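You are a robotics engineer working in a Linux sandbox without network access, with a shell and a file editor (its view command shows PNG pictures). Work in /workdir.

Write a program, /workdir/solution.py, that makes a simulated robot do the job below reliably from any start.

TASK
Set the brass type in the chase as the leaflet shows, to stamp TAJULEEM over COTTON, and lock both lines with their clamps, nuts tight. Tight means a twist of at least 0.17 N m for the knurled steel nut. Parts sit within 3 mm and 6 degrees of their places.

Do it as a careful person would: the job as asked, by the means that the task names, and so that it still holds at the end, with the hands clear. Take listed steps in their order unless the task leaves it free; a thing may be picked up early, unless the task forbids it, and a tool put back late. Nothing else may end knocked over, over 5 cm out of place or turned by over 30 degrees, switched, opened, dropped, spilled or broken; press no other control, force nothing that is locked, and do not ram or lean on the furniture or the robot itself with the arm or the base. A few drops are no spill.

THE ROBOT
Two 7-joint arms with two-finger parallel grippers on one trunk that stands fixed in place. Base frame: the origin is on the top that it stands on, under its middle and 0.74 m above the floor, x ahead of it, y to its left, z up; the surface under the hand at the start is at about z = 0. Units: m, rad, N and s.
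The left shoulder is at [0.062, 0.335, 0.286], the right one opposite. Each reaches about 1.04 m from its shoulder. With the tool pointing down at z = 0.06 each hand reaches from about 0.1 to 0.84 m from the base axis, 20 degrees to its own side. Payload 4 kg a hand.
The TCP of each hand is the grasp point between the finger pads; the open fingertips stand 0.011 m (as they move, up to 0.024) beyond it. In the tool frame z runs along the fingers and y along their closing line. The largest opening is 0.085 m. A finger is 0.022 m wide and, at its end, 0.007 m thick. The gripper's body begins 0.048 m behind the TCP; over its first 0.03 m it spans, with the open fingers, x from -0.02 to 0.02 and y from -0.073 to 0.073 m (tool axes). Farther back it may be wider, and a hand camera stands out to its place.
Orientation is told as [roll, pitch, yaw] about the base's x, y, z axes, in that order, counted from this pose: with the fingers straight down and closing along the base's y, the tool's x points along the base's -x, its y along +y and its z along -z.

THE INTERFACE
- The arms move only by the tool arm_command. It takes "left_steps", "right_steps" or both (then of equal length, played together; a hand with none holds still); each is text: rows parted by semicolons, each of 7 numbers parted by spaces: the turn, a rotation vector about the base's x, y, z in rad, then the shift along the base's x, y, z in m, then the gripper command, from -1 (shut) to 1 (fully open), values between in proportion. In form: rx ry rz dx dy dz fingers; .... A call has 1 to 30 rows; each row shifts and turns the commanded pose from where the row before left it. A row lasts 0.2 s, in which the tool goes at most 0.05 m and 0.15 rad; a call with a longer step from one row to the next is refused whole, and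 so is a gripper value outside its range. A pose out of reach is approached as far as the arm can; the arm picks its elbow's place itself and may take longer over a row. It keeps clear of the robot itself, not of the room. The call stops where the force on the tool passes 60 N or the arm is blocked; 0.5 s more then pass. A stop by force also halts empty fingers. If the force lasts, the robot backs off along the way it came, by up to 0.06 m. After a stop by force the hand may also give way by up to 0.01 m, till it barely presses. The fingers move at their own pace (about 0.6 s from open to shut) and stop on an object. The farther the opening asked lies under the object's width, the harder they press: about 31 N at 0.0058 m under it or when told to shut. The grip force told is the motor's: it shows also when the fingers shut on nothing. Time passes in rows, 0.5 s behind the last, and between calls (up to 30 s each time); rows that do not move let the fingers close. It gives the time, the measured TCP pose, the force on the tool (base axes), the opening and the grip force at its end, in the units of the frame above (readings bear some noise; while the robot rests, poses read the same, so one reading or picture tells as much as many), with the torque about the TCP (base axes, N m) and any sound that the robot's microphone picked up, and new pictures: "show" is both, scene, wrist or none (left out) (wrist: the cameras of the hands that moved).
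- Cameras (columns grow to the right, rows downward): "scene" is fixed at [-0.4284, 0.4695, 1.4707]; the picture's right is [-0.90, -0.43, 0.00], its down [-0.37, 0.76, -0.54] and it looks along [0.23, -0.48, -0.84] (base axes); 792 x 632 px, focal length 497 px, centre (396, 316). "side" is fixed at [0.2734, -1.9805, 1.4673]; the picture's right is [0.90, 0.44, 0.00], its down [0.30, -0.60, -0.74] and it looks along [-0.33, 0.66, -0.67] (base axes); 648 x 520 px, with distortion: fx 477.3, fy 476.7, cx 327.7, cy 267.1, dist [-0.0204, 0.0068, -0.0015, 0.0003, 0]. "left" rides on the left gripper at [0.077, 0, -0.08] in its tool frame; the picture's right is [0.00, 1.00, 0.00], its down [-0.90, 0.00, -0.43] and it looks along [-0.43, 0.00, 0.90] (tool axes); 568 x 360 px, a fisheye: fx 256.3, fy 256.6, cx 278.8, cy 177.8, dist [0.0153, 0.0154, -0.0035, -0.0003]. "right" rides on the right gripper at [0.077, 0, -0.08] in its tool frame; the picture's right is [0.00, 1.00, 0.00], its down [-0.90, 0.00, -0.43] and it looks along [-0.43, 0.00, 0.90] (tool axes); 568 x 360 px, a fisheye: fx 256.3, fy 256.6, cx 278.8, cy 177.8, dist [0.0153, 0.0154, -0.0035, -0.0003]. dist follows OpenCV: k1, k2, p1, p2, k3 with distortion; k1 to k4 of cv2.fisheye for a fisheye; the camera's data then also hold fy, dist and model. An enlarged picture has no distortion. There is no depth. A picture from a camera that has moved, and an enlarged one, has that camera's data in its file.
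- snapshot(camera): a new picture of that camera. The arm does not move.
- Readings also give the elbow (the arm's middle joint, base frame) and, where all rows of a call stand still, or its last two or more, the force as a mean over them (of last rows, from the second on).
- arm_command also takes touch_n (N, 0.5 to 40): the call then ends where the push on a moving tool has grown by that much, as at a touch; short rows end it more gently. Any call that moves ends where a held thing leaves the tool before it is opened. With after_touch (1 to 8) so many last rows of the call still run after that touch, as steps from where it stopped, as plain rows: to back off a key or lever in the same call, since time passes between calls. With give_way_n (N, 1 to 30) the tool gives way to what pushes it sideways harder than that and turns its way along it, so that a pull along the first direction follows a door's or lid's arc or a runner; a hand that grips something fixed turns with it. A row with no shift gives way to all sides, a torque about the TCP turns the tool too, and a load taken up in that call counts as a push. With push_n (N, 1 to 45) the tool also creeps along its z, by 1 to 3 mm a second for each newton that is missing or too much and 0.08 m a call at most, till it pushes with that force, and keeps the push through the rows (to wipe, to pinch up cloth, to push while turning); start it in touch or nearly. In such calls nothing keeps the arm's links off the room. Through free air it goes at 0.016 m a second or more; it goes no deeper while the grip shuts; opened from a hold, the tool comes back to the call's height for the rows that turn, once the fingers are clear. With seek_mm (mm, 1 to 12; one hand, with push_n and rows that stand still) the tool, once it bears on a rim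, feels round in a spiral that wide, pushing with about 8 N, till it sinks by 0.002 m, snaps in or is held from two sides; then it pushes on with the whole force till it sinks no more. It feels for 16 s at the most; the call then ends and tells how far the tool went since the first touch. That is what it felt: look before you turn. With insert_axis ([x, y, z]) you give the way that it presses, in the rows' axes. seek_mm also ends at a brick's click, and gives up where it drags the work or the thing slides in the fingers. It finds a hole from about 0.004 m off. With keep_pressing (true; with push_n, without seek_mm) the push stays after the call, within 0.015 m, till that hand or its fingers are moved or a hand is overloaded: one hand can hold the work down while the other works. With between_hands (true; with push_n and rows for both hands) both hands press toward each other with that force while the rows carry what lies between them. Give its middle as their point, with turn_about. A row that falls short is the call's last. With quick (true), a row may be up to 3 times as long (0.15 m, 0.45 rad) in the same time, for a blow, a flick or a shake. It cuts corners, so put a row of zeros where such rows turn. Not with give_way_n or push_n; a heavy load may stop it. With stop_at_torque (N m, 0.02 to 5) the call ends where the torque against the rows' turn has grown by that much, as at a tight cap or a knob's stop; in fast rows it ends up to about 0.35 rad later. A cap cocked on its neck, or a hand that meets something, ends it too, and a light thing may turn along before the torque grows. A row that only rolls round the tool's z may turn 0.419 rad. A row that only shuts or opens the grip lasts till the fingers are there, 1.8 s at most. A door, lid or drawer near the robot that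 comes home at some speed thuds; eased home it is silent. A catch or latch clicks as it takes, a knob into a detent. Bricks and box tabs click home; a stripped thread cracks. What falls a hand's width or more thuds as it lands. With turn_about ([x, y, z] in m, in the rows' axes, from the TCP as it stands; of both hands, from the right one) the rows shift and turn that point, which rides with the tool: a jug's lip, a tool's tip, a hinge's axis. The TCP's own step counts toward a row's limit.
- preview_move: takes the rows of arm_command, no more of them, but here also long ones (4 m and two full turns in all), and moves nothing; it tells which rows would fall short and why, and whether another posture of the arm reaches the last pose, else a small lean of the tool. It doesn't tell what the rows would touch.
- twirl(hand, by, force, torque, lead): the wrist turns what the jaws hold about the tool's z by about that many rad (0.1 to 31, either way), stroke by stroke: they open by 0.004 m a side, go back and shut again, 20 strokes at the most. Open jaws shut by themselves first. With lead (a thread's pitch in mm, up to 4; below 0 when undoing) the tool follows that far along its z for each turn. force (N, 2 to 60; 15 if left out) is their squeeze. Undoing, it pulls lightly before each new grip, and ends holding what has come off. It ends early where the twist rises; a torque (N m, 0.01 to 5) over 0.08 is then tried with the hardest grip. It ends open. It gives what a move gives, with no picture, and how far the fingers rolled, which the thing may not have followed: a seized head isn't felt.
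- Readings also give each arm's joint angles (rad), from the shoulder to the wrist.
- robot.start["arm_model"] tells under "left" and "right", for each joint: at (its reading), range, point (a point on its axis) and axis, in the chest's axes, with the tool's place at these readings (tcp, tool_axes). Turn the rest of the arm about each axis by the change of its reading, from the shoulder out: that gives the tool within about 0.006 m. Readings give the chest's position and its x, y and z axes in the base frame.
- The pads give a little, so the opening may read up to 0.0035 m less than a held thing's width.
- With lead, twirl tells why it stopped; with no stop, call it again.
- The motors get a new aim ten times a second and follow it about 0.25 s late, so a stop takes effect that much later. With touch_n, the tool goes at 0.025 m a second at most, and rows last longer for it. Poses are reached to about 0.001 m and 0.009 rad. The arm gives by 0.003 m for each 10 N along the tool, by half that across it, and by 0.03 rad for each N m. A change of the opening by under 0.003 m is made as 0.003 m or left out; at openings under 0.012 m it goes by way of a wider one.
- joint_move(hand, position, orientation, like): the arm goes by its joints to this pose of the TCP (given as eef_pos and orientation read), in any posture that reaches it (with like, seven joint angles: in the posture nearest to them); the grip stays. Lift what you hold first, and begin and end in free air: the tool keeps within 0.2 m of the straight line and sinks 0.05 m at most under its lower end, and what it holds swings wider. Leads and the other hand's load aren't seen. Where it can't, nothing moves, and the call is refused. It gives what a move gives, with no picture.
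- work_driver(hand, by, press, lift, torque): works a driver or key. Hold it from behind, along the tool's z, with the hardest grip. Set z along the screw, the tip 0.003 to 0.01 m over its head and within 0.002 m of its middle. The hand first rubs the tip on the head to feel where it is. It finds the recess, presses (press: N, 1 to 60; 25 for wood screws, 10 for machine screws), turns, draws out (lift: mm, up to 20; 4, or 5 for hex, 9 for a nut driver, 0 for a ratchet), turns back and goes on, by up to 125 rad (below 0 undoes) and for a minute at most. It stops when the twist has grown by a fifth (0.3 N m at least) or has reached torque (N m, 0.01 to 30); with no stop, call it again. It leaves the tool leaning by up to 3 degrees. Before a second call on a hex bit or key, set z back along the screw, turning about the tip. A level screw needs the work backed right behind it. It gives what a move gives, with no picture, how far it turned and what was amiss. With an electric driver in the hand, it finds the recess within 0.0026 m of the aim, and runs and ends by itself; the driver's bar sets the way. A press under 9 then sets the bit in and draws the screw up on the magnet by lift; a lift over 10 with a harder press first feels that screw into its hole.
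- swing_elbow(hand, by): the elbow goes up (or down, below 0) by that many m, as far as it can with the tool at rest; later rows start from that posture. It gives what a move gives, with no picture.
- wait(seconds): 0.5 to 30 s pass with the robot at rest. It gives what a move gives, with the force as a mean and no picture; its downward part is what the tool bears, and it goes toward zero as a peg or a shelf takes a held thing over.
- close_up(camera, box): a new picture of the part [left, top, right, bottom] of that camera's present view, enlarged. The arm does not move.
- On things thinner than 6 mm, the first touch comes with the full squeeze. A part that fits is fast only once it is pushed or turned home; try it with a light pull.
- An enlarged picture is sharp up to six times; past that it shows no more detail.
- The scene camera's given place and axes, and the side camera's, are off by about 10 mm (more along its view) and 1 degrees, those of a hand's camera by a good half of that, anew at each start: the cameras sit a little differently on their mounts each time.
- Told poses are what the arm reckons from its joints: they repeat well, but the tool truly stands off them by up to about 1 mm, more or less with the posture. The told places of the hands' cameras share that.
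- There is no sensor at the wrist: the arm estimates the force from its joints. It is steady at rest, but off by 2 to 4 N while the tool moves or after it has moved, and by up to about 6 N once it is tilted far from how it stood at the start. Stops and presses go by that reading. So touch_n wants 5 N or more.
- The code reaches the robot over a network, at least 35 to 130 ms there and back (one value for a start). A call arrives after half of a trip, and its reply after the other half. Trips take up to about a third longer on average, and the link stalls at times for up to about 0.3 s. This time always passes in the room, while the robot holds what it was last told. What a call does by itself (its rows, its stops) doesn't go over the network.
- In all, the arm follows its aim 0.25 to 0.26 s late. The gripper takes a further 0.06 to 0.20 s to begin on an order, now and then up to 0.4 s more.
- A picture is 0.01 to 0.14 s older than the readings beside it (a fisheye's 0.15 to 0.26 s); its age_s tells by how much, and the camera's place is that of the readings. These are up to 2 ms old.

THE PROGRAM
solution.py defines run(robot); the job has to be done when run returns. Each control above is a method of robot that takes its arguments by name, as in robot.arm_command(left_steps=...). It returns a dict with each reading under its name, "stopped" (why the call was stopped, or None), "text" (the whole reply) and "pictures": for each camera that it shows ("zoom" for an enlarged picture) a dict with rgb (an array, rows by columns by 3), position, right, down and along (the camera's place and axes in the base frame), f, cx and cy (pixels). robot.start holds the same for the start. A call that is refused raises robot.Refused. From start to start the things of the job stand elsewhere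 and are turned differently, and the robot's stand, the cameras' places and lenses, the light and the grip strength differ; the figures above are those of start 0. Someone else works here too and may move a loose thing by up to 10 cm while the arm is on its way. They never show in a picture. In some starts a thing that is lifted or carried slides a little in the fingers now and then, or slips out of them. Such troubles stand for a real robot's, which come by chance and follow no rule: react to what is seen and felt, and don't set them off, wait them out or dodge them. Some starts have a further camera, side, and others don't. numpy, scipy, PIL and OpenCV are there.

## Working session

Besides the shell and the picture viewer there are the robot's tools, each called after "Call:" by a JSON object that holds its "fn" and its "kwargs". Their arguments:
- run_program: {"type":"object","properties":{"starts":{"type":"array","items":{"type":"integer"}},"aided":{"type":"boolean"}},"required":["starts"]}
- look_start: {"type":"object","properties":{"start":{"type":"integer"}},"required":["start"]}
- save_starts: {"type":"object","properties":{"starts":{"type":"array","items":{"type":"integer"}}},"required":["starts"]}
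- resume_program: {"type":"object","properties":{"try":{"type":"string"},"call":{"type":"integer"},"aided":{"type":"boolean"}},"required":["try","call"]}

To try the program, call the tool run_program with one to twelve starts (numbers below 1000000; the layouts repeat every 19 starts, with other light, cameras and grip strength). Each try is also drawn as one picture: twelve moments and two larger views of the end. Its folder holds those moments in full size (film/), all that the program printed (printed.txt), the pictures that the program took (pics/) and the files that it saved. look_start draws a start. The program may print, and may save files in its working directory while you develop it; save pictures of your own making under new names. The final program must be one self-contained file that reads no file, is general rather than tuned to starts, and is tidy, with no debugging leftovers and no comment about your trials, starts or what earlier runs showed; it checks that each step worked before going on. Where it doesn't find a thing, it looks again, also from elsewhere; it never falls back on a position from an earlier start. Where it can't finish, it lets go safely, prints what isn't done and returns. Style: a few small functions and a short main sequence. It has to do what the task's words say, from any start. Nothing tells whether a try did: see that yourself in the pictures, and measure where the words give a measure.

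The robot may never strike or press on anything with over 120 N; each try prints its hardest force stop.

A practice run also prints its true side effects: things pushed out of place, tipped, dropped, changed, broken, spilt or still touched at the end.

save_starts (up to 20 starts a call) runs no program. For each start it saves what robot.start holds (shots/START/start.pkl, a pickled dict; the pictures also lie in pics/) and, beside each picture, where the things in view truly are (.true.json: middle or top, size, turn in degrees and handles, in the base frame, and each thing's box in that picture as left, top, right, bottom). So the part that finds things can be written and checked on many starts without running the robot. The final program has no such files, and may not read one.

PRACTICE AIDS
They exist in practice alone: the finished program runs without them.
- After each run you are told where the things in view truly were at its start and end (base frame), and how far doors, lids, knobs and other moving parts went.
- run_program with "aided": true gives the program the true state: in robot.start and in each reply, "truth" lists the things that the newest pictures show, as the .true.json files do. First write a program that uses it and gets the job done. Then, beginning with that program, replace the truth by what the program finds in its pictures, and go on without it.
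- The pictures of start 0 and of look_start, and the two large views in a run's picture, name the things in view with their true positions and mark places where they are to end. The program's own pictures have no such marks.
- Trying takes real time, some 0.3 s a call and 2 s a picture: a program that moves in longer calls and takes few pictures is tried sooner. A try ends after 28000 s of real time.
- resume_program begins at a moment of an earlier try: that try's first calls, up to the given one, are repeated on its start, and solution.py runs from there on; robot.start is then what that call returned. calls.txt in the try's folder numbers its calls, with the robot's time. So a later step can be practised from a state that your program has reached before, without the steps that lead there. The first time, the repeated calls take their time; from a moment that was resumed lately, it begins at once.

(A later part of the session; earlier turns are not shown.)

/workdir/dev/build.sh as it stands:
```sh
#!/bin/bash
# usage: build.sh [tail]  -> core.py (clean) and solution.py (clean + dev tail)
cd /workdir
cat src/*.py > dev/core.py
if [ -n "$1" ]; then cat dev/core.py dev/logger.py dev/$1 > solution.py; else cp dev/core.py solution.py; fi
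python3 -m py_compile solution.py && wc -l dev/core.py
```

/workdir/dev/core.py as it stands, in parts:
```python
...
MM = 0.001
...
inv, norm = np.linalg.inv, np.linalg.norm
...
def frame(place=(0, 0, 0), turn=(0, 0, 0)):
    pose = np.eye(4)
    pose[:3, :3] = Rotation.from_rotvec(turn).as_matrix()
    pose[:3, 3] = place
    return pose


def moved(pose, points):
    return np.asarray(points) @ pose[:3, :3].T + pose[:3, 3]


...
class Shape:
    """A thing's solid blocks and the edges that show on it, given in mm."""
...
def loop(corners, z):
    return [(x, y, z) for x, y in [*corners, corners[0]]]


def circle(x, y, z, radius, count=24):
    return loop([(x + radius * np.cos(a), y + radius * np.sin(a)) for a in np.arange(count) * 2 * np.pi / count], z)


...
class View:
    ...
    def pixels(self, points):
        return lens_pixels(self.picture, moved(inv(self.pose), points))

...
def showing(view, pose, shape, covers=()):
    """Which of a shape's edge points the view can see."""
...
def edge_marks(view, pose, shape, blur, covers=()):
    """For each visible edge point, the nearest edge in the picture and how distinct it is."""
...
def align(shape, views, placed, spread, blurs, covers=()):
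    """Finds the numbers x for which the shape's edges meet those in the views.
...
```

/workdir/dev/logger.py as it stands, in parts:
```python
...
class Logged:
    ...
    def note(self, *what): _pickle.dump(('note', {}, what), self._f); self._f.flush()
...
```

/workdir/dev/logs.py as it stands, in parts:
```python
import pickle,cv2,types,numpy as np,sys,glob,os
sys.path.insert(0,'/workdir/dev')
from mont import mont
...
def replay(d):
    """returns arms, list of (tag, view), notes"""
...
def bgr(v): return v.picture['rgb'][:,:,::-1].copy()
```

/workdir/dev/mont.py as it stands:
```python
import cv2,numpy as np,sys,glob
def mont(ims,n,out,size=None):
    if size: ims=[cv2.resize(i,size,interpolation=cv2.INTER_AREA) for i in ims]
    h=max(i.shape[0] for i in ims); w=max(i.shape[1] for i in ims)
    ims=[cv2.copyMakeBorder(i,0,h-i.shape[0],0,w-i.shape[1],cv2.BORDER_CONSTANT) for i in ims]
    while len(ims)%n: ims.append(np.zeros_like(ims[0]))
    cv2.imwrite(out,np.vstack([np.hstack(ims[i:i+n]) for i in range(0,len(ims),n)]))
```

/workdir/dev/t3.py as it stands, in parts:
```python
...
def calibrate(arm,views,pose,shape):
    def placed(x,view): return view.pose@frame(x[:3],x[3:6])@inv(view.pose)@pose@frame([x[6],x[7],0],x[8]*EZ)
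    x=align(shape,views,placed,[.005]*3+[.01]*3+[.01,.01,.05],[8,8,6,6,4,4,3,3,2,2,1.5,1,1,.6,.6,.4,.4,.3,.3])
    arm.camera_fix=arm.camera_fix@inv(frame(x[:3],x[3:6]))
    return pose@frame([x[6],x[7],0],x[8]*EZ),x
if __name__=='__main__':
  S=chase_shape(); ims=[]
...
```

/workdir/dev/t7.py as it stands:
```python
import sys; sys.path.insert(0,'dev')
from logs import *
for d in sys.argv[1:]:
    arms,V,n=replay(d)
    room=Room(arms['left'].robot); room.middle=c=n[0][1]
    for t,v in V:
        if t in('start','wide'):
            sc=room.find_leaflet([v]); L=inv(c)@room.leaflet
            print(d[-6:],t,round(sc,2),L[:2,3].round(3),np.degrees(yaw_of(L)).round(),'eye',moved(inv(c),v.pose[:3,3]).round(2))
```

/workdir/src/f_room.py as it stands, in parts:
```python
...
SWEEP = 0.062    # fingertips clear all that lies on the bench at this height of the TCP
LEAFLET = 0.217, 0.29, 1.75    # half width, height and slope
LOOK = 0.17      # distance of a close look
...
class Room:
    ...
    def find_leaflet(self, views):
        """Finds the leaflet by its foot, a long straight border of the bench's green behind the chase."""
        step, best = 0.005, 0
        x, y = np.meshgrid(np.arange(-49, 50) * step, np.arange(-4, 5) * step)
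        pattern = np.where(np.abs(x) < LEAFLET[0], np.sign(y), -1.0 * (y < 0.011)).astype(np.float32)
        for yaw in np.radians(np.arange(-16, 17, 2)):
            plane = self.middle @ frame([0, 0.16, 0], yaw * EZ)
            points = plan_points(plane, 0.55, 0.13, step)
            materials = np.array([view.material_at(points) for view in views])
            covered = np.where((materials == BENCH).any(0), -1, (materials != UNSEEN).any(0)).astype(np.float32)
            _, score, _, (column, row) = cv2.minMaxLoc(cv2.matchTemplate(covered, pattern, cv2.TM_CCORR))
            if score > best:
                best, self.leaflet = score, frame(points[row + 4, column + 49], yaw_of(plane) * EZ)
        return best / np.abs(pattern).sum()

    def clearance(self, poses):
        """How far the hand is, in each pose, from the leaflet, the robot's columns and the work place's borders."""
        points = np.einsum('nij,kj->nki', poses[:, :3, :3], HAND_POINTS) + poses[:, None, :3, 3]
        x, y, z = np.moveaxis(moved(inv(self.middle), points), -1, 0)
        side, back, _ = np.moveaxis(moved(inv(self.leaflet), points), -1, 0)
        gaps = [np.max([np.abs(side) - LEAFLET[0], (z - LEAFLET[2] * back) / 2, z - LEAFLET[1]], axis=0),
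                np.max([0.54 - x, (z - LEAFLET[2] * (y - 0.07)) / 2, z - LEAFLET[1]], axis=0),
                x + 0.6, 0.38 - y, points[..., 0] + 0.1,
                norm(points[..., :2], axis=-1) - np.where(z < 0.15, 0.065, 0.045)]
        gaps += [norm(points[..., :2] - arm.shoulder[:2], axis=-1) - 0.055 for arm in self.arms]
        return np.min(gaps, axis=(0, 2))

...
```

Call:
{"fn": "run_program", "kwargs": {"starts": [1,3], "aided": true}}

```text
start 1: the program ran to its end; ended at 217 s after 148 calls; force stops 0; side effects: none; picture: runs/006_start1/film.png
truly, at the start (base frame, m): brass t letter middle [0.263, -0.104, 0.012], turned -68.0 degrees; brass a letter middle [0.733, -0.13, 0.012], turned -79.0 degrees; brass j letter middle [0.192, 0.074, 0.012], turned 24.0 degrees; brass u letter middle [0.643, -0.029, 0.02], turned -76.0 degrees; brass l letter middle [0.388, -0.139, 0.012], turned 62.0 degrees; brass e letter middle [0.515, -0.116, 0.012], turned 152.0 degrees; brass e letter middle [0.535, -0.272, 0.012], turned 68.0 degrees; brass m letter middle [0.095, -0.101, 0.012], turned -169.0 degrees; blue wedge clamp middle [0.173, 0.181, 0.01], turned 109.0 degrees; blank spacer middle [0.275, -0.205, 0.01], turned 127.0 degrees; brass c letter middle [0.046, -0.137, 0.012], turned 147.0 degrees; brass o letter middle [0.438, -0.115, 0.012], turned 144.0 degrees; brass t letter middle [0.161, -0.097, 0.011], turned 6.0 degrees; brass t letter middle [0.249, 0.081, 0.012], turned -10.0 degrees; brass o letter middle [0.131, -0.189, 0.012], turned -163.0 degrees; brass n letter middle [0.669, 0.074, 0.012], turned 91.0 degrees
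truly, at the end (base frame, m): brass t letter middle [0.263, -0.104, 0.012], turned -68.0 degrees; brass a letter middle [0.733, -0.13, 0.012], turned -79.0 degrees; brass j letter middle [0.192, 0.074, 0.012], turned 24.0 degrees; brass u letter middle [0.643, -0.029, 0.02], turned -76.0 degrees; brass l letter middle [0.388, -0.139, 0.012], turned 62.0 degrees; brass e letter middle [0.515, -0.116, 0.012], turned 152.0 degrees; brass e letter middle [0.535, -0.272, 0.012], turned 68.0 degrees; brass m letter middle [0.095, -0.101, 0.012], turned -169.0 degrees; blue wedge clamp middle [0.173, 0.181, 0.01], turned 109.0 degrees; blank spacer middle [0.275, -0.205, 0.01], turned 127.0 degrees; brass c letter middle [0.046, -0.137, 0.012], turned 147.0 degrees; brass o letter middle [0.438, -0.115, 0.012], turned 144.0 degrees; brass t letter middle [0.161, -0.097, 0.011], turned 6.0 degrees; brass t letter middle [0.249, 0.081, 0.012], turned -10.0 degrees; brass o letter middle [0.131, -0.189, 0.012], turned -163.0 degrees; brass n letter middle [0.669, 0.074, 0.012], turned 91.0 degrees
leaflet 0.95128214 [0.114 0.131 0.   ]
leaflet 0.9358974 [0.109 0.131 0.   ]
calls 148 20

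start 3: the program ran to its end; ended at 251 s after 167 calls; force stops 0; side effects: none; picture: runs/006_start3/film.png
truly, at the start (base frame, m): brass t letter middle [0.257, -0.143, 0.012], turned -104.0 degrees; brass a letter middle [0.313, -0.288, 0.02], turned -105.0 degrees; brass j letter middle [0.447, 0.068, 0.012], turned -71.0 degrees; brass u letter middle [0.44, -0.148, 0.012], turned -36.0 degrees; brass l letter middle [0.234, 0.05, 0.012], turned -148.0 degrees; brass e letter middle [0.161, -0.314, 0.012], turned 116.0 degrees; brass e letter middle [0.411, -0.327, 0.007], turned -34.0 degrees; brass m letter middle [0.476, -0.002, 0.012], turned -180.0 degrees; blue wedge clamp middle [0.197, -0.238, 0.01], turned -21.0 degrees; blank spacer middle [0.252, 0.003, 0.01], turned 16.0 degrees; brass c letter middle [0.24, -0.091, 0.012], turned -171.0 degrees; brass o letter middle [0.093, -0.432, 0.012], turned 117.0 degrees; brass t letter middle [0.255, 0.145, 0.007], turned -32.0 degrees; brass t letter middle [0.306, -0.498, 0.012], turned 33.0 degrees; brass o letter middle [0.438, 0.164, 0.012], turned 128.0 degrees; brass n letter middle [0.422, -0.542, 0.012], turned -64.0 degrees
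truly, at the end (base frame, m): brass t letter middle [0.257, -0.143, 0.012], turned -104.0 degrees; brass a letter middle [0.313, -0.288, 0.02], turned -105.0 degrees; brass j letter middle [0.447, 0.068, 0.012], turned -71.0 degrees; brass u letter middle [0.44, -0.148, 0.012], turned -36.0 degrees; brass l letter middle [0.234, 0.05, 0.012], turned -148.0 degrees; brass e letter middle [0.161, -0.314, 0.012], turned 116.0 degrees; brass e letter middle [0.411, -0.327, 0.007], turned -34.0 degrees; brass m letter middle [0.476, -0.002, 0.012], turned -180.0 degrees; blue wedge clamp middle [0.197, -0.238, 0.01], turned -21.0 degrees; blank spacer middle [0.252, 0.003, 0.01], turned 16.0 degrees; brass c letter middle [0.24, -0.091, 0.012], turned -171.0 degrees; brass o letter middle [0.093, -0.432, 0.012], turned 117.0 degrees; brass t letter middle [0.255, 0.145, 0.007], turned -32.0 degrees; brass t letter middle [0.306, -0.498, 0.012], turned 33.0 degrees; brass o letter middle [0.438, 0.164, 0.012], turned 128.0 degrees; brass n letter middle [0.422, -0.542, 0.012], turned -64.0 degrees
leaflet 0.9923076 [-0.06   0.164  0.   ]
leaflet 0.96666664 [-0.06   0.169  0.   ]
calls 167 22
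```

```bash
cd /workdir && sed -i 's/frame(\[0, 0.16, 0\], yaw \* EZ)/frame([0, 0.15, 0.02], yaw * EZ)/; s/^LEAFLET = 0.217, 0.29/LEAFLET = 0.21, 0.29/' src/f_room.py && sed -i 's/(z - LEAFLET\[2\] \* back) \/ 2/(up - LEAFLET[2] * back) \/ 2/; s/side, back, _ = /side, back, up = /' src/f_room.py && dev/build.sh collect.py && python3 dev/t7.py runs/006_start1 | head -3 && cat > dev/t8.py <<'EOF'
import sys; sys.path.insert(0,'dev')
from logs import *
arms,V,n=replay(sys.argv[1])
mont([bgr(v) for t,v in V if t==sys.argv[2]][int(sys.argv[5]) if len(sys.argv)>5 else 0:],int(sys.argv[3]),'m1.png',(int(sys.argv[4]),)*2)
EOF
python3 dev/t8.py runs/006_start3 close 9 170; du -sh runs/006_start3; df -h /workdir | tail -1
```

```text
468 dev/core.py
start1 start 0.99 [0.105 0.105] 0.0 eye [-0.07  0.08  0.42]
start1 start 0.86 [0.13  0.105] 0.0 eye [ 0.02 -0.35  0.36]
start1 wide 0.82 [0.126 0.098] 6.0 eye [0.38 0.03 0.38]
58M	runs/006_start3
/dev/vda        252G  1.7G   80G   2% /
```

View /workdir/m1.png

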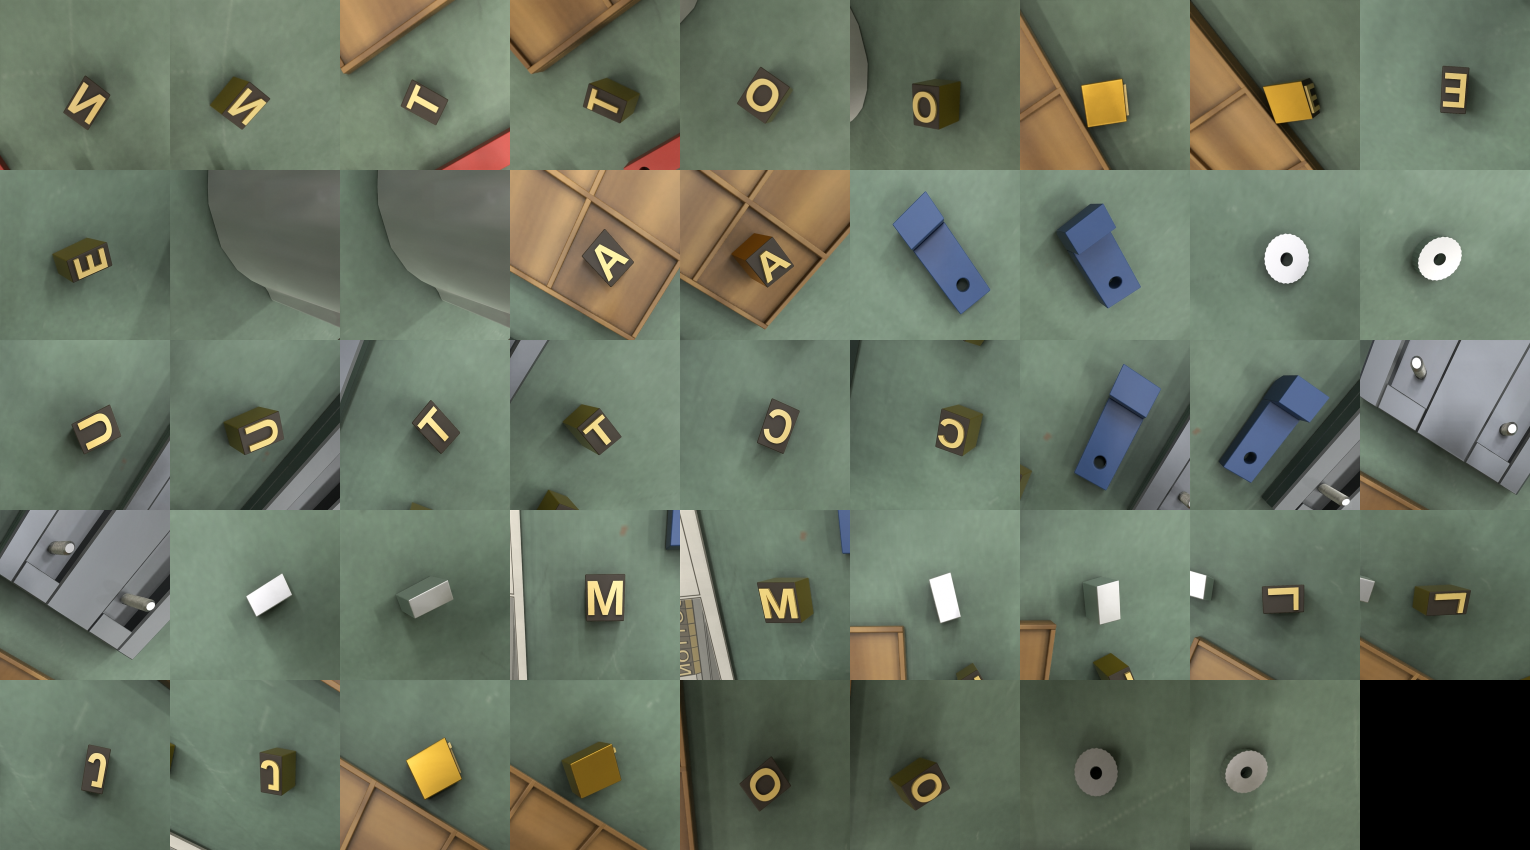

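Call:
{"fn": "run_program", "kwargs": {"starts": [0,4,6,7,9], "aided": true}}

```text
start 0: the program ran to its end; ended at 195 s after 138 calls; force stops 0; side effects: none; picture: runs/007_start0/film.png
truly, at the start (base frame, m): brass t letter middle [0.486, -0.287, 0.012], turned 31.0 degrees; brass a letter middle [0.216, -0.11, 0.012], turned 3.0 degrees; brass j letter middle [0.438, 0.14, 0.012], turned -19.0 degrees; brass u letter middle [0.09, -0.182, 0.012], turned 1.0 degrees; brass l letter middle [0.258, 0.139, 0.012], turned -167.0 degrees; brass e letter middle [0.229, -0.245, 0.012], turned 138.0 degrees; brass e letter middle [0.361, -0.28, 0.012], turned 5.0 degrees; brass m letter middle [0.124, 0.091, 0.012], turned -178.0 degrees; blue wedge clamp middle [0.432, 0.259, 0.01], turned 167.0 degrees; blank spacer middle [0.124, 0.174, 0.01], turned 108.0 degrees; brass c letter middle [0.386, 0.39, 0.022], turned 68.0 degrees; brass o letter middle [0.513, -0.132, 0.012], turned -97.0 degrees; brass t letter middle [0.321, 0.251, 0.02], turned -97.0 degrees; brass t letter middle [0.164, -0.266, 0.012], turned 108.0 degrees; brass o letter middle [0.19, 0.126, 0.012], turned 13.0 degrees; brass n letter middle [0.483, -0.089, 0.012], turned -134.0 degrees
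truly, at the end (base frame, m): brass t letter middle [0.486, -0.287, 0.012], turned 31.0 degrees; brass a letter middle [0.216, -0.11, 0.012], turned 3.0 degrees; brass j letter middle [0.438, 0.14, 0.012], turned -19.0 degrees; brass u letter middle [0.09, -0.182, 0.012], turned 1.0 degrees; brass l letter middle [0.258, 0.139, 0.012], turned -167.0 degrees; brass e letter middle [0.229, -0.245, 0.012], turned 138.0 degrees; brass e letter middle [0.361, -0.28, 0.012], turned 5.0 degrees; brass m letter middle [0.124, 0.091, 0.012], turned -178.0 degrees; blue wedge clamp middle [0.432, 0.259, 0.01], turned 167.0 degrees; blank spacer middle [0.124, 0.174, 0.01], turned 108.0 degrees; brass c letter middle [0.386, 0.39, 0.022], turned 68.0 degrees; brass o letter middle [0.513, -0.132, 0.012], turned -97.0 degrees; brass t letter middle [0.321, 0.251, 0.02], turned -97.0 degrees; brass t letter middle [0.164, -0.266, 0.012], turned 108.0 degrees; brass o letter middle [0.19, 0.126, 0.012], turned 13.0 degrees; brass n letter middle [0.483, -0.089, 0.012], turned -134.0 degrees
leaflet 0.992268 [-0.11   0.141  0.02 ]
leaflet 0.992268 [-0.11   0.141  0.02 ]
calls 138 21

start 4: the program ran to its end; ended at 233 s after 158 calls; force stops 0; side effects: none; picture: runs/007_start4/film.png
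truly, at the start (base frame, m): brass t letter middle [0.253, -0.091, 0.007], turned 108.0 degrees; brass a letter middle [0.161, 0.062, 0.012], turned -15.0 degrees; brass j letter middle [0.301, 0.357, 0.02], turned -168.0 degrees; brass u letter middle [0.218, 0.071, 0.012], turned -31.0 degrees; brass l letter middle [0.228, 0.134, 0.012], turned -167.0 degrees; brass e letter middle [0.174, -0.187, 0.012], turned 102.0 degrees; brass e letter middle [0.214, -0.231, 0.012], turned -18.0 degrees; brass m letter middle [0.206, 0.382, 0.012], turned -144.0 degrees; blue wedge clamp middle [0.45, 0.173, 0.01], turned 145.0 degrees; blank spacer middle [0.345, 0.297, 0.018], turned -1.0 degrees; brass c letter middle [0.426, 0.299, 0.011], turned -82.0 degrees; brass o letter middle [0.378, -0.304, 0.012], turned -36.0 degrees; brass t letter middle [0.463, 0.242, 0.012], turned -77.0 degrees; brass t letter middle [0.439, -0.04, 0.012], turned 23.0 degrees; brass o letter middle [0.447, 0.106, 0.012], turned -71.0 degrees; brass n letter middle [0.203, 0.024, 0.012], turned -66.0 degrees
truly, at the end (base frame, m): brass t letter middle [0.253, -0.091, 0.007], turned 108.0 degrees; brass a letter middle [0.161, 0.062, 0.012], turned -15.0 degrees; brass j letter middle [0.301, 0.357, 0.02], turned -168.0 degrees; brass u letter middle [0.218, 0.071, 0.012], turned -31.0 degrees; brass l letter middle [0.228, 0.134, 0.012], turned -167.0 degrees; brass e letter middle [0.174, -0.187, 0.012], turned 102.0 degrees; brass e letter middle [0.214, -0.231, 0.012], turned -18.0 degrees; brass m letter middle [0.206, 0.382, 0.012], turned -144.0 degrees; blue wedge clamp middle [0.45, 0.173, 0.01], turned 145.0 degrees; blank spacer middle [0.345, 0.297, 0.018], turned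 -1.0 degrees; brass c letter middle [0.426, 0.299, 0.011], turned -82.0 degrees; brass o letter middle [0.378, -0.304, 0.012], turned -36.0 degrees; brass t letter middle [0.463, 0.242, 0.012], turned -77.0 degrees; brass t letter middle [0.439, -0.04, 0.012], turned 23.0 degrees; brass o letter middle [0.447, 0.106, 0.012], turned -71.0 degrees; brass n letter middle [0.203, 0.024, 0.012], turned -66.0 degrees
leaflet 0.98195887 [-0.029  0.167  0.02 ]
leaflet 0.9664949 [-0.029  0.181  0.02 ]
calls 158 21

start 6: the program ran to its end; ended at 246 s after 159 calls; force stops 0; side effects: none; picture: runs/007_start6/film.png
truly, at the start (base frame, m): brass t letter middle [0.132, -0.118, 0.012], turned -3.0 degrees; brass a letter middle [0.16, 0.074, 0.012], turned -30.0 degrees; brass j letter middle [0.268, 0.172, 0.012], turned -131.0 degrees; brass u letter middle [0.237, 0.11, 0.012], turned -28.0 degrees; brass l letter middle [0.216, 0.229, 0.012], turned 139.0 degrees; brass e letter middle [0.459, 0.031, 0.012], turned -132.0 degrees; brass e letter middle [0.174, -0.072, 0.012], turned -77.0 degrees; brass m letter middle [0.215, 0.381, 0.012], turned -5.0 degrees; blue wedge clamp middle [0.159, 0.313, 0.01], turned -116.0 degrees; blank spacer middle [0.442, 0.432, 0.01], turned -54.0 degrees; brass c letter middle [0.465, 0.36, 0.012], turned -48.0 degrees; brass o letter middle [0.341, -0.086, 0.022], turned 118.0 degrees; brass t letter middle [0.283, 0.499, 0.012], turned 108.0 degrees; brass t letter middle [0.224, -0.208, 0.012], turned 69.0 degrees; brass o letter middle [0.247, 0.408, 0.009], turned 171.0 degrees; brass n letter middle [0.459, -0.331, 0.012], turned 36.0 degrees
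truly, at the end (base frame, m): brass t letter middle [0.132, -0.118, 0.012], turned -3.0 degrees; brass a letter middle [0.16, 0.074, 0.012], turned -30.0 degrees; brass j letter middle [0.268, 0.172, 0.012], turned -131.0 degrees; brass u letter middle [0.237, 0.11, 0.012], turned -28.0 degrees; brass l letter middle [0.216, 0.229, 0.012], turned 139.0 degrees; brass e letter middle [0.459, 0.031, 0.012], turned -132.0 degrees; brass e letter middle [0.174, -0.072, 0.012], turned -77.0 degrees; brass m letter middle [0.215, 0.381, 0.012], turned -5.0 degrees; blue wedge clamp middle [0.159, 0.313, 0.01], turned -116.0 degrees; blank spacer middle [0.442, 0.432, 0.01], turned -54.0 degrees; brass c letter middle [0.465, 0.36, 0.012], turned -48.0 degrees; brass o letter middle [0.341, -0.086, 0.022], turned 118.0 degrees; brass t letter middle [0.283, 0.499, 0.012], turned 108.0 degrees; brass t letter middle [0.224, -0.208, 0.012], turned 69.0 degrees; brass o letter middle [0.247, 0.408, 0.009], turned 171.0 degrees; brass n letter middle [0.459, -0.331, 0.012], turned 36.0 degrees
leaflet 0.9896907 [-0.023  0.168  0.02 ]
leaflet 0.9948454 [-0.018  0.176  0.02 ]
calls 159 23

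start 7: the program ran to its end; ended at 245 s after 167 calls; force stops 0; side effects: none; picture: runs/007_start7/film.png
truly, at the start (base frame, m): brass t letter middle [0.364, 0.164, 0.02], turned 140.0 degrees; brass a letter middle [0.437, 0.452, 0.012], turned -17.0 degrees; brass j letter middle [0.245, 0.514, 0.012], turned -2.0 degrees; brass u letter middle [0.539, 0.05, 0.012], turned -69.0 degrees; brass l letter middle [0.152, 0.691, 0.012], turned -10.0 degrees; brass e letter middle [0.401, 0.011, 0.007], turned 129.0 degrees; brass e letter middle [0.456, 0.256, 0.012], turned 118.0 degrees; brass m letter middle [0.142, 0.38, 0.012], turned 143.0 degrees; blue wedge clamp middle [0.19, 0.528, 0.01], turned 83.0 degrees; blank spacer middle [0.254, 0.347, 0.01], turned -28.0 degrees; brass c letter middle [0.422, 0.608, 0.007], turned 132.0 degrees; brass o letter middle [0.322, -0.038, 0.012], turned -129.0 degrees; brass t letter middle [0.179, 0.601, 0.012], turned 119.0 degrees; brass t letter middle [0.234, 0.199, 0.012], turned 5.0 degrees; brass o letter middle [0.437, 0.499, 0.012], turned -98.0 degrees; brass n letter middle [0.237, 0.035, 0.012], turned -7.0 degrees
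truly, at the end (base frame, m): brass t letter middle [0.364, 0.164, 0.02], turned 140.0 degrees; brass a letter middle [0.437, 0.452, 0.012], turned -17.0 degrees; brass j letter middle [0.245, 0.514, 0.012], turned -2.0 degrees; brass u letter middle [0.539, 0.05, 0.012], turned -69.0 degrees; brass l letter middle [0.152, 0.691, 0.012], turned -10.0 degrees; brass e letter middle [0.401, 0.011, 0.007], turned 129.0 degrees; brass e letter middle [0.456, 0.256, 0.012], turned 118.0 degrees; brass m letter middle [0.142, 0.38, 0.012], turned 143.0 degrees; blue wedge clamp middle [0.19, 0.528, 0.01], turned 83.0 degrees; blank spacer middle [0.254, 0.347, 0.01], turned -28.0 degrees; brass c letter middle [0.422, 0.608, 0.007], turned 132.0 degrees; brass o letter middle [0.322, -0.038, 0.012], turned -129.0 degrees; brass t letter middle [0.179, 0.601, 0.012], turned 119.0 degrees; brass t letter middle [0.234, 0.199, 0.012], turned 5.0 degrees; brass o letter middle [0.437, 0.499, 0.012], turned -98.0 degrees; brass n letter middle [0.237, 0.035, 0.012], turned -7.0 degrees
leaflet 0.9510309 [0.035 0.144 0.02 ]
leaflet 0.9561856 [0.035 0.149 0.02 ]
calls 167 22

start 9: the program ran to its end; ended at 194 s after 142 calls; force stops 0; side effects: none; picture: runs/007_start9/film.png
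truly, at the start (base frame, m): brass t letter middle [0.215, 0.106, 0.012], turned -7.0 degrees; brass a letter middle [0.534, -0.241, 0.012], turned -10.0 degrees; brass j letter middle [0.228, 0.373, 0.012], turned -71.0 degrees; brass u letter middle [0.233, -0.043, 0.012], turned 126.0 degrees; brass l letter middle [0.233, 0.143, 0.012], turned 92.0 degrees; brass e letter middle [0.237, 0.053, 0.012], turned -1.0 degrees; brass e letter middle [0.447, -0.059, 0.012], turned 32.0 degrees; brass m letter middle [0.453, 0.139, 0.012], turned 99.0 degrees; blue wedge clamp middle [0.129, 0.157, 0.01], turned 31.0 degrees; blank spacer middle [0.189, 0.307, 0.01], turned 106.0 degrees; brass c letter middle [0.196, 0.227, 0.012], turned 80.0 degrees; brass o letter middle [0.424, -0.29, 0.009], turned 133.0 degrees; brass t letter middle [0.25, 0.474, 0.012], turned -66.0 degrees; brass t letter middle [0.237, 0.019, 0.012], turned 97.0 degrees; brass o letter middle [0.449, 0.234, 0.012], turned 75.0 degrees; brass n letter middle [0.133, 0.042, 0.012], turned 47.0 degrees
truly, at the end (base frame, m): brass t letter middle [0.215, 0.106, 0.012], turned -7.0 degrees; brass a letter middle [0.534, -0.241, 0.012], turned -10.0 degrees; brass j letter middle [0.228, 0.373, 0.012], turned -71.0 degrees; brass u letter middle [0.233, -0.043, 0.012], turned 126.0 degrees; brass l letter middle [0.233, 0.143, 0.012], turned 92.0 degrees; brass e letter middle [0.237, 0.053, 0.012], turned -1.0 degrees; brass e letter middle [0.447, -0.059, 0.012], turned 32.0 degrees; brass m letter middle [0.453, 0.139, 0.012], turned 99.0 degrees; blue wedge clamp middle [0.129, 0.157, 0.01], turned 31.0 degrees; blank spacer middle [0.189, 0.307, 0.01], turned 106.0 degrees; brass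 c letter middle [0.196, 0.227, 0.012], turned 80.0 degrees; brass o letter middle [0.424, -0.29, 0.009], turned 133.0 degrees; brass t letter middle [0.25, 0.474, 0.012], turned -66.0 degrees; brass t letter middle [0.237, 0.019, 0.012], turned 97.0 degrees; brass o letter middle [0.449, 0.234, 0.012], turned 75.0 degrees; brass n letter middle [0.133, 0.042, 0.012], turned 47.0 degrees
leaflet 0.992268 [0.014 0.143 0.02 ]
leaflet 0.9845362 [0.02  0.154 0.02 ]
calls 142 21
```

```bash
cd /workdir && cat > dev/t9.py <<'EOF'
import sys; sys.path.insert(0,'dev')
from logs import *
ims=[]
for d in sys.argv[1:]:
    arms,V,n=replay(d); c=[v for t,v in V if t=='close']
    for v in c[1::2]:
        t=v.note[3]
        if t is None or t['tilt']>3 or 'brass' not in t['name']: ims.append(cv2.resize(bgr(v),(130,130),interpolation=cv2.INTER_AREA))
mont(ims,12,'m1.png')
EOF
python3 dev/t9.py runs/006_start1 runs/007_*
```

```text
(no output)
```

View /workdir/m1.png

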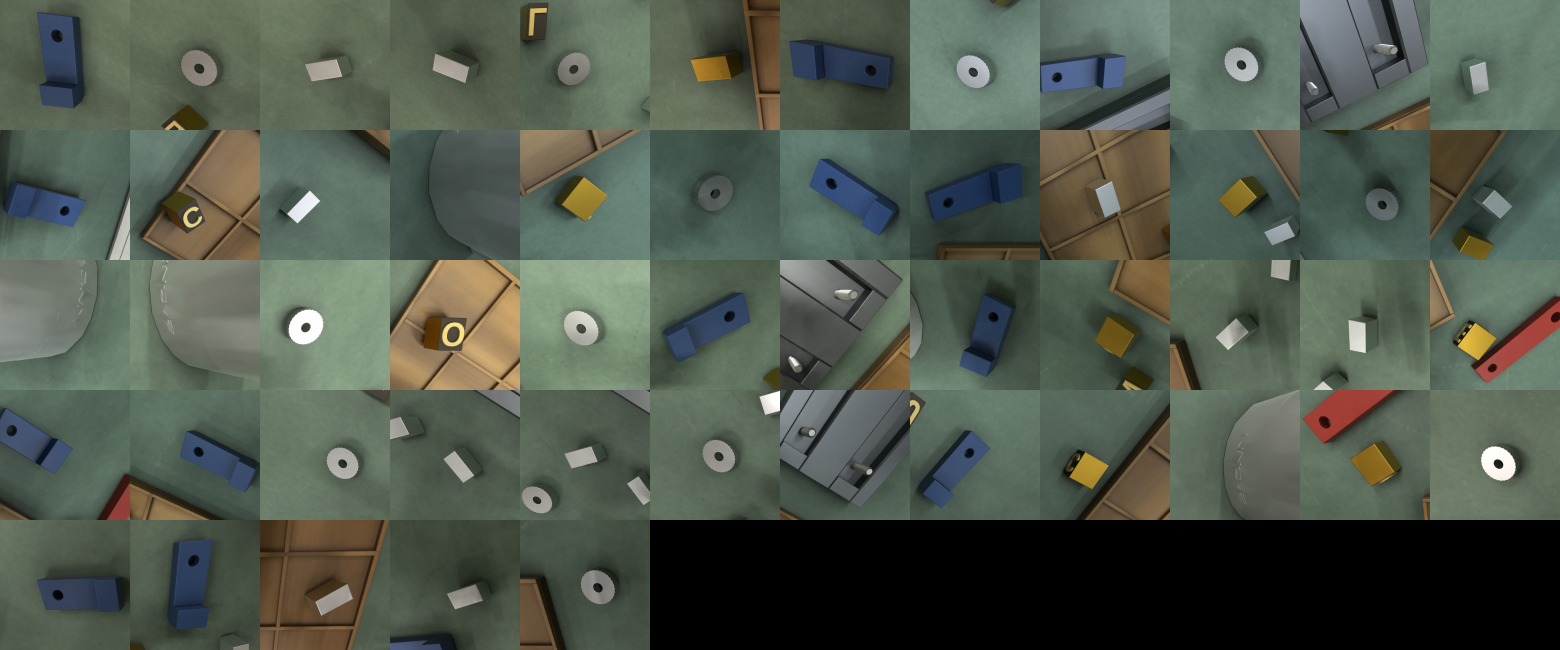

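```bash
cd /workdir && time python3 dev/t3.py runs/006_start3 runs/007_start{0,4,6} && python3 - <<'EOF'
import sys; sys.path.insert(0,'dev')
from logs import *
arms,V,n=replay('runs/006_start3')
c=[v for t,v in V if t=='close']; k=[v for t,v in V if t=='calib']
mont([bgr(c[26]),bgr(c[27]),bgr(k[2]),bgr(k[0])],2,'m2.png',(700,700))
EOF
```

```text
runs/006_start3 left [ 3.3 -3.   0.3] [0.15 0.57 0.17] [ 355.24 -119.49] -89.95
     [0.71 0.07 0.48] 0.11     [-0.34 -0.54 -1.27] 0.05     [-0.28 -0.01 -0.11] -0.05     [-0.49  0.18  0.16] 0.14     [ 0.74 -0.18 -0.41] -0.13
runs/006_start3 right [-1.5  0.7  5.3] [-0.01  0.28  0.37] [ 355.52 -119.46] -90.07
     [-0.17  0.04  0.17] 0.08     [ 0.42 -0.23 -0.73] -0.05     [ 0.54 -0.15 -0.21] 0.01     [-0.32 -0.8  -0.9 ] -0.1     [-0.09  0.03 -0.02] -0.03
runs/007_start0 left [-1.6  3.9  2. ] [-0.36 -0.07  0.2 ] [353.68  82.24] -90.06
     [ 0.43 -0.   -0.03] 0.09     [-0.24 -0.19 -0.46] 0.0     [-0.07  0.14  0.13] -0.02     [-0.96  0.05  0.12] 0.02     [1.25 0.01 0.05] -0.03
runs/007_start0 right [-5.7  0.5  2.9] [-0.06 -0.32 -0.49] [355.24  80.19] -90.28
     [ 0.03 -0.02 -0.12] -0.01     [ 1.34 -0.22 -1.83] -0.04     [ 0.19 -0.16 -0.26] -0.05     [-0.06 -0.4  -0.43] 0.23     [-0.77 -0.03  0.19] -0.05
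runs/007_start4 left [-0.3 -1.1 -6.1] [0.42 0.07 0.19] [354.66  81.9 ] -90.09
     [0.2  0.02 0.28] 0.07     [-0.17 -0.19 -0.37] -0.03     [-0.14 -0.14 -0.23] 0.02     [-0.99  0.28  0.54] 0.02     [ 0.79 -0.06 -0.21] -0.06
runs/007_start4 right [6.8 2.1 3.5] [ 0.24 -0.18 -0.33] [354.59  80.74] -90.07
     [-0.01 -0.02  0.05] 0.03     [ 0.52 -0.01 -0.98] -0.03     [ 0.49 -0.04 -0.08] 0.0     [-0.11 -0.29 -0.43] -0.02     [-0.3   0.27 -0.27] 0.04
runs/007_start6 left [-4.2  0.4 -4.9] [0.17 0.46 0.22] [355.44  81.01] -90.2
     [0.39 0.01 0.43] 0.13     [-0.35 -0.22 -0.46] -0.02     [-0.3  -0.24 -0.37] 0.03     [-0.85  0.14  0.26] -0.06     [ 0.53 -0.02  0.03] -0.05
runs/007_start6 right [-2.9 -0.2  8. ] [-0.12  0.16  0.32] [355.07  80.56] -89.98
     [-0.2   0.01 -0.07] 0.01     [ 0.42  0.02 -0.47] -0.02     [ 0.21 -0.09 -0.24] -0.02     [-0.25 -0.57 -0.76] 0.0     [-0.46  0.17 -0.19] 0.02
real	0m13.414s
user	0m11.742s
sys	0m1.853s
```

View /workdir/m2.png

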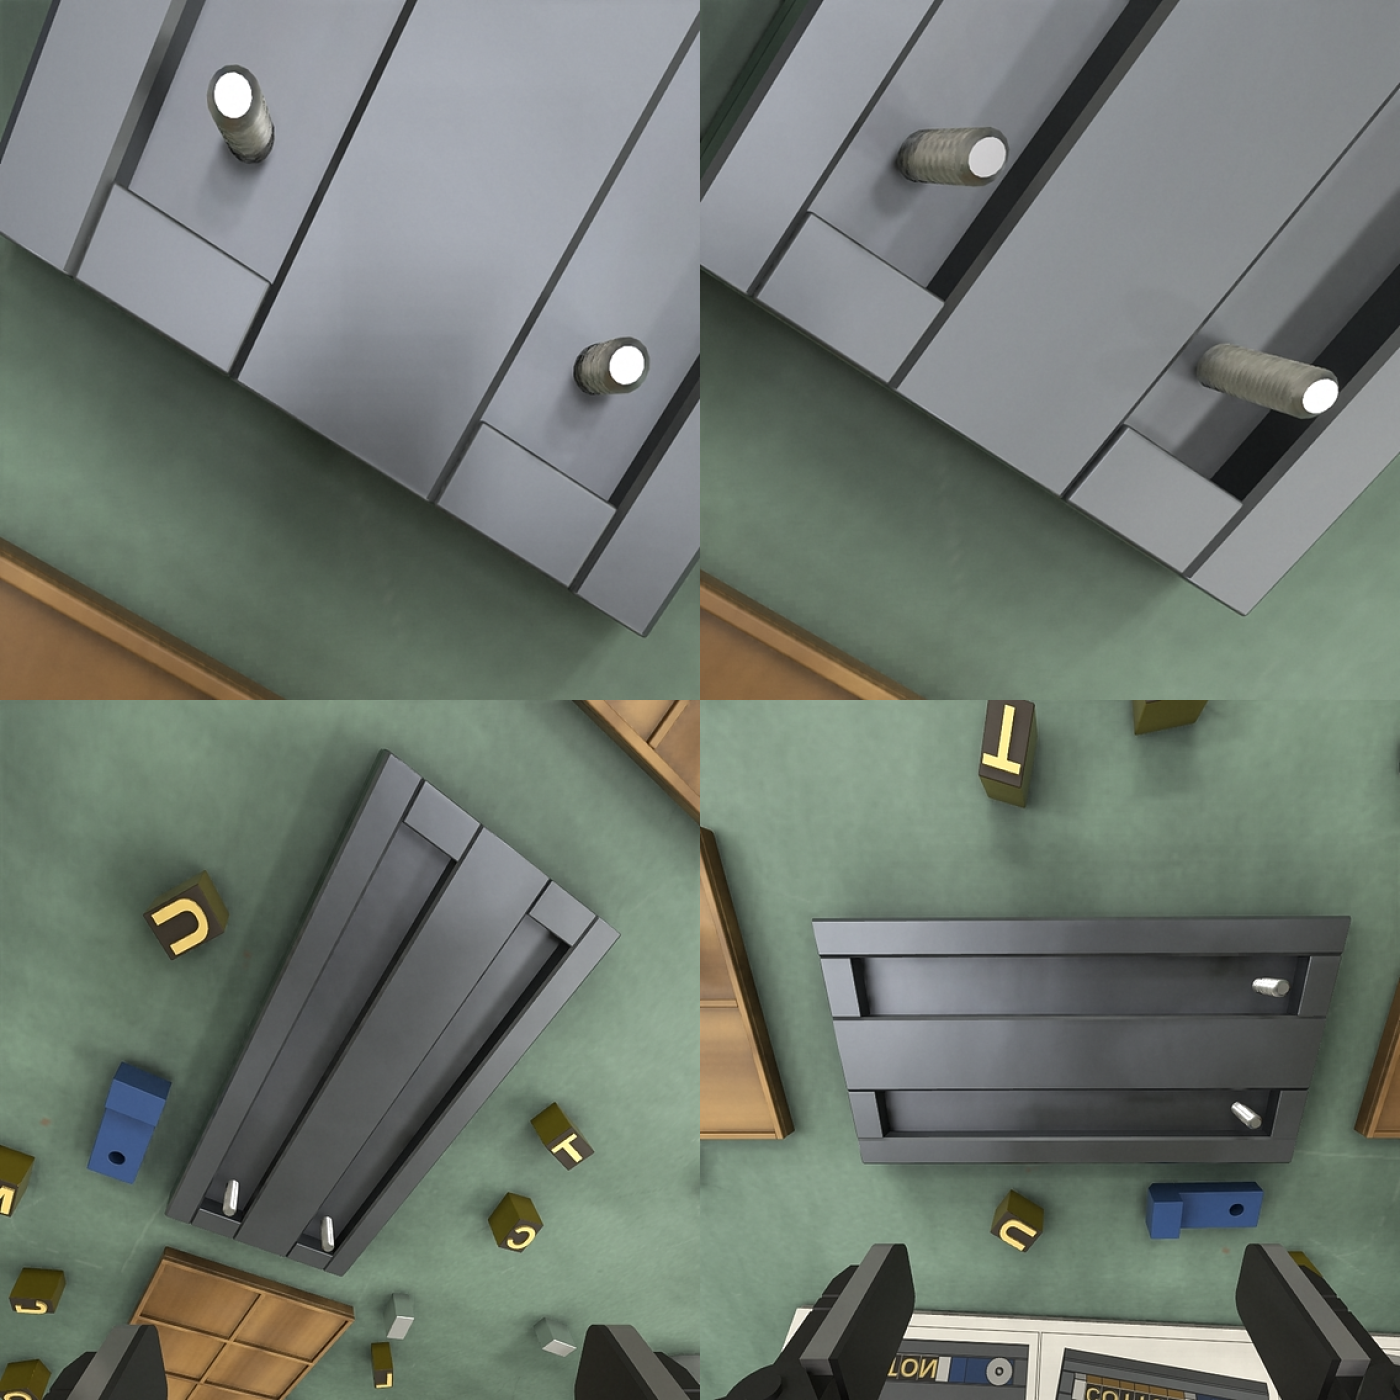

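```bash
cd /workdir && cat > dev/refine.py <<'EOF'
import sys; sys.path.insert(0,'/workdir/dev')
from logs import *
def refine(make,dims,free,obs,blurs,spread,weight=0.15):
    """obs: list of [views, pose]; returns dims"""
    dims=dict(dims); spread=np.array(spread)
    for blur in blurs:
        S=make(**dims); Sd=[make(**{**dims,k:dims[k]+1e-3}) for k in free]
        H=np.eye(len(free))*.3; g=np.zeros(len(free)); rms=[]
        for o in obs:
            views,base=o[0],o[1]
            pl=lambda x,v:base@frame(x[:3],x[3:])
            x=align(S,views,pl,spread*1,[blur,blur]) if len(o)<3 else o[2]
            Js=[];rs=[];ws=[]
            for v in views:
                P=pl(x,v); seen=showing(v,P,S); pts,ac,tg,tr=edge_marks(v,P,S,blur*MM)
                f=lambda P,pts:((v.pixels(moved(P,pts))-tg)*ac).sum(1)/(blur*MM)
                r=f(P,pts); J=[(f(P,s.points[seen])-r)/1e-3 for s in Sd]+[(f(pl(x+1e-3*e,v),pts)-r)/1e-3 for e in np.diag(spread)]
                Js.append(np.array(J).T); rs.append(r); ws.append(tr/(1+(2*r)**2)*weight)
            J=np.vstack(Js); r=np.concatenate(rs); w=np.concatenate(ws); n=len(free)
            A=(J.T*w)@J; b=(J.T*w)@r; A[n:,n:]+=np.eye(6); b[n:]+=x/spread
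            K=A[:n,n:]@inv(A[n:,n:]); H+=A[:n,:n]-K@A[n:,:n]; g+=b[:n]-K@b[n:]
            xn=x-spread*np.linalg.solve(A[n:,n:],b[n:])
            o[2:]=[xn]; rms.append(np.sqrt((w*r*r).sum()/w.sum())*blur)
        d=-np.linalg.solve(H,g)
        for k,e in zip(free,d): dims[k]+=e*1.5
    print({k:round(dims[k],2) for k in free},'rms',np.mean(rms).round(3)); print('  sd',np.sqrt(np.diag(inv(H))).round(2))
    return dims
def draw(v,pose,shape,k=2,covers=(),im=None):
    if im is None: im=cv2.resize(bgr(v),None,fx=k,fy=k,interpolation=cv2.INTER_CUBIC)
    for p in v.pixels(moved(pose,shape.points[showing(v,pose,shape,covers)])): cv2.circle(im,tuple(int(round(c*16)) for c in (p+.5)*k-.5),12,(0,0,255),-1,cv2.LINE_AA,4)
    return im
EOF
cat > dev/t10.py <<'EOF'
import sys; sys.path.insert(0,'dev')
from refine import *
from t3 import calibrate
def chase_shape(L=99.5,W=50.5,H=17.5,C=26,G=10.8,ch=1.2,cz=1.2,E=87.5,E2=87.5,F=8,HE=17.3,SX=-74.5,SZ=29.5,SR=2.2,B=0):
    blocks=[[[-L,-W,0],[L,W,F]]]; lines=[]
    for y0,y1,a,b in ((-W,-C-G,0,ch),(G-C,C-G,ch,ch),(C+G,W,ch,0)):
        blocks.append([[-L,y0,0],[L,y1,H-cz]]); blocks.append([[-L,y0+a,0],[L,y1-b,H]])
        lines+=[loop([(-L,y0+a),(L,y0+a),(L,y1-b),(-L,y1-b)],H)]+[[(-85,y,z),(85,y,z)] for y,c in ((y0,a),(y1,b)) if c for z in (H-cz,F)]
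    for y in (-C,C):
        for x0,x1 in ((-L,-E2),(E,L)):
            blocks.append([[x0,y-G,0],[x1,y+G,HE]]); lines+=[[(x,y-9,z),(x,y+9,z)] for x in (x0,x1) for z in (HE,F) if z==HE or abs(x)<95]
        lines.append(circle(SX,y,SZ,SR,12))
    lines.append(loop([(-L,-W),(L,-W),(L,W),(-L,W)],B))
    return Shape(blocks,lines,4.07)
if __name__=='__main__':
  import inspect
  dims={k:p.default for k,p in inspect.signature(chase_shape).parameters.items()}
  obs=[]; S=chase_shape()
  for d in sys.argv[1:]:
    arms,V,n=replay(d)
    for h,a in arms.items():
        vs=[v for t,v in V if t=='calib' and v.arm is a]
        pose,x=calibrate(a,vs,n[0][1],S)
        vs+=[v for t,v in V if t=='close' and v.arm is a and (np.abs(moved(inv(pose),v.note[2])[:2])<[.1,.05]).all()]
        obs+=[[[v],pose] for v in vs]
    del V
  for i in range(2): dims=refine(chase_shape,dims,list(dims),obs,[.5,.5,.4,.3,.3,.3] if i==0 else [.3,.25,.25,.25],[.0007]*3+[.003]*3)
  S=chase_shape(**dims); o=[o for o in obs if o[0][0].note[0]=='close']
  mont([draw(v,P@frame(x[:3],x[3:]),S,2) for (v,),P,x in [o[1],obs[2]]],2,'m1.png',(800,800))
  print(np.mean([o[2] for o in obs],0)*1000)
EOF
time python3 dev/t10.py runs/006_start3 runs/007_start{0,6}
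```

```text
{'L': np.float64(99.13), 'W': np.float64(49.28), 'H': np.float64(17.97), 'C': np.float64(25.97), 'G': np.float64(11.15), 'ch': np.float64(0.51), 'cz': np.float64(1.44), 'E': np.float64(87.41), 'E2': np.float64(87.39), 'F': np.float64(8.55), 'HE': np.float64(17.49), 'SX': np.float64(-74.03), 'SZ': np.float64(29.36), 'SR': np.float64(2.38), 'B': np.float64(-1.45)} rms 0.128
  sd [0.11 0.06 0.23 0.03 0.02 0.02 0.05 0.11 0.11 0.24 0.24 0.1  0.24 0.04
 0.29]
{'L': np.float64(99.23), 'W': np.float64(49.27), 'H': np.float64(17.88), 'C': np.float64(26.05), 'G': np.float64(11.24), 'ch': np.float64(0.41), 'cz': np.float64(1.46), 'E': np.float64(87.52), 'E2': np.float64(87.49), 'F': np.float64(8.51), 'HE': np.float64(17.36), 'SX': np.float64(-74.14), 'SZ': np.float64(29.33), 'SR': np.float64(2.35), 'B': np.float64(-1.37)} rms 0.112
  sd [0.11 0.06 0.23 0.03 0.02 0.02 0.05 0.11 0.1  0.24 0.24 0.1  0.23 0.04
 0.28]
[-0.01350715  0.04716141  0.02489213 -0.04417516  0.13866302  0.27993486]
real	0m11.659s
user	0m10.321s
sys	0m1.469s
```

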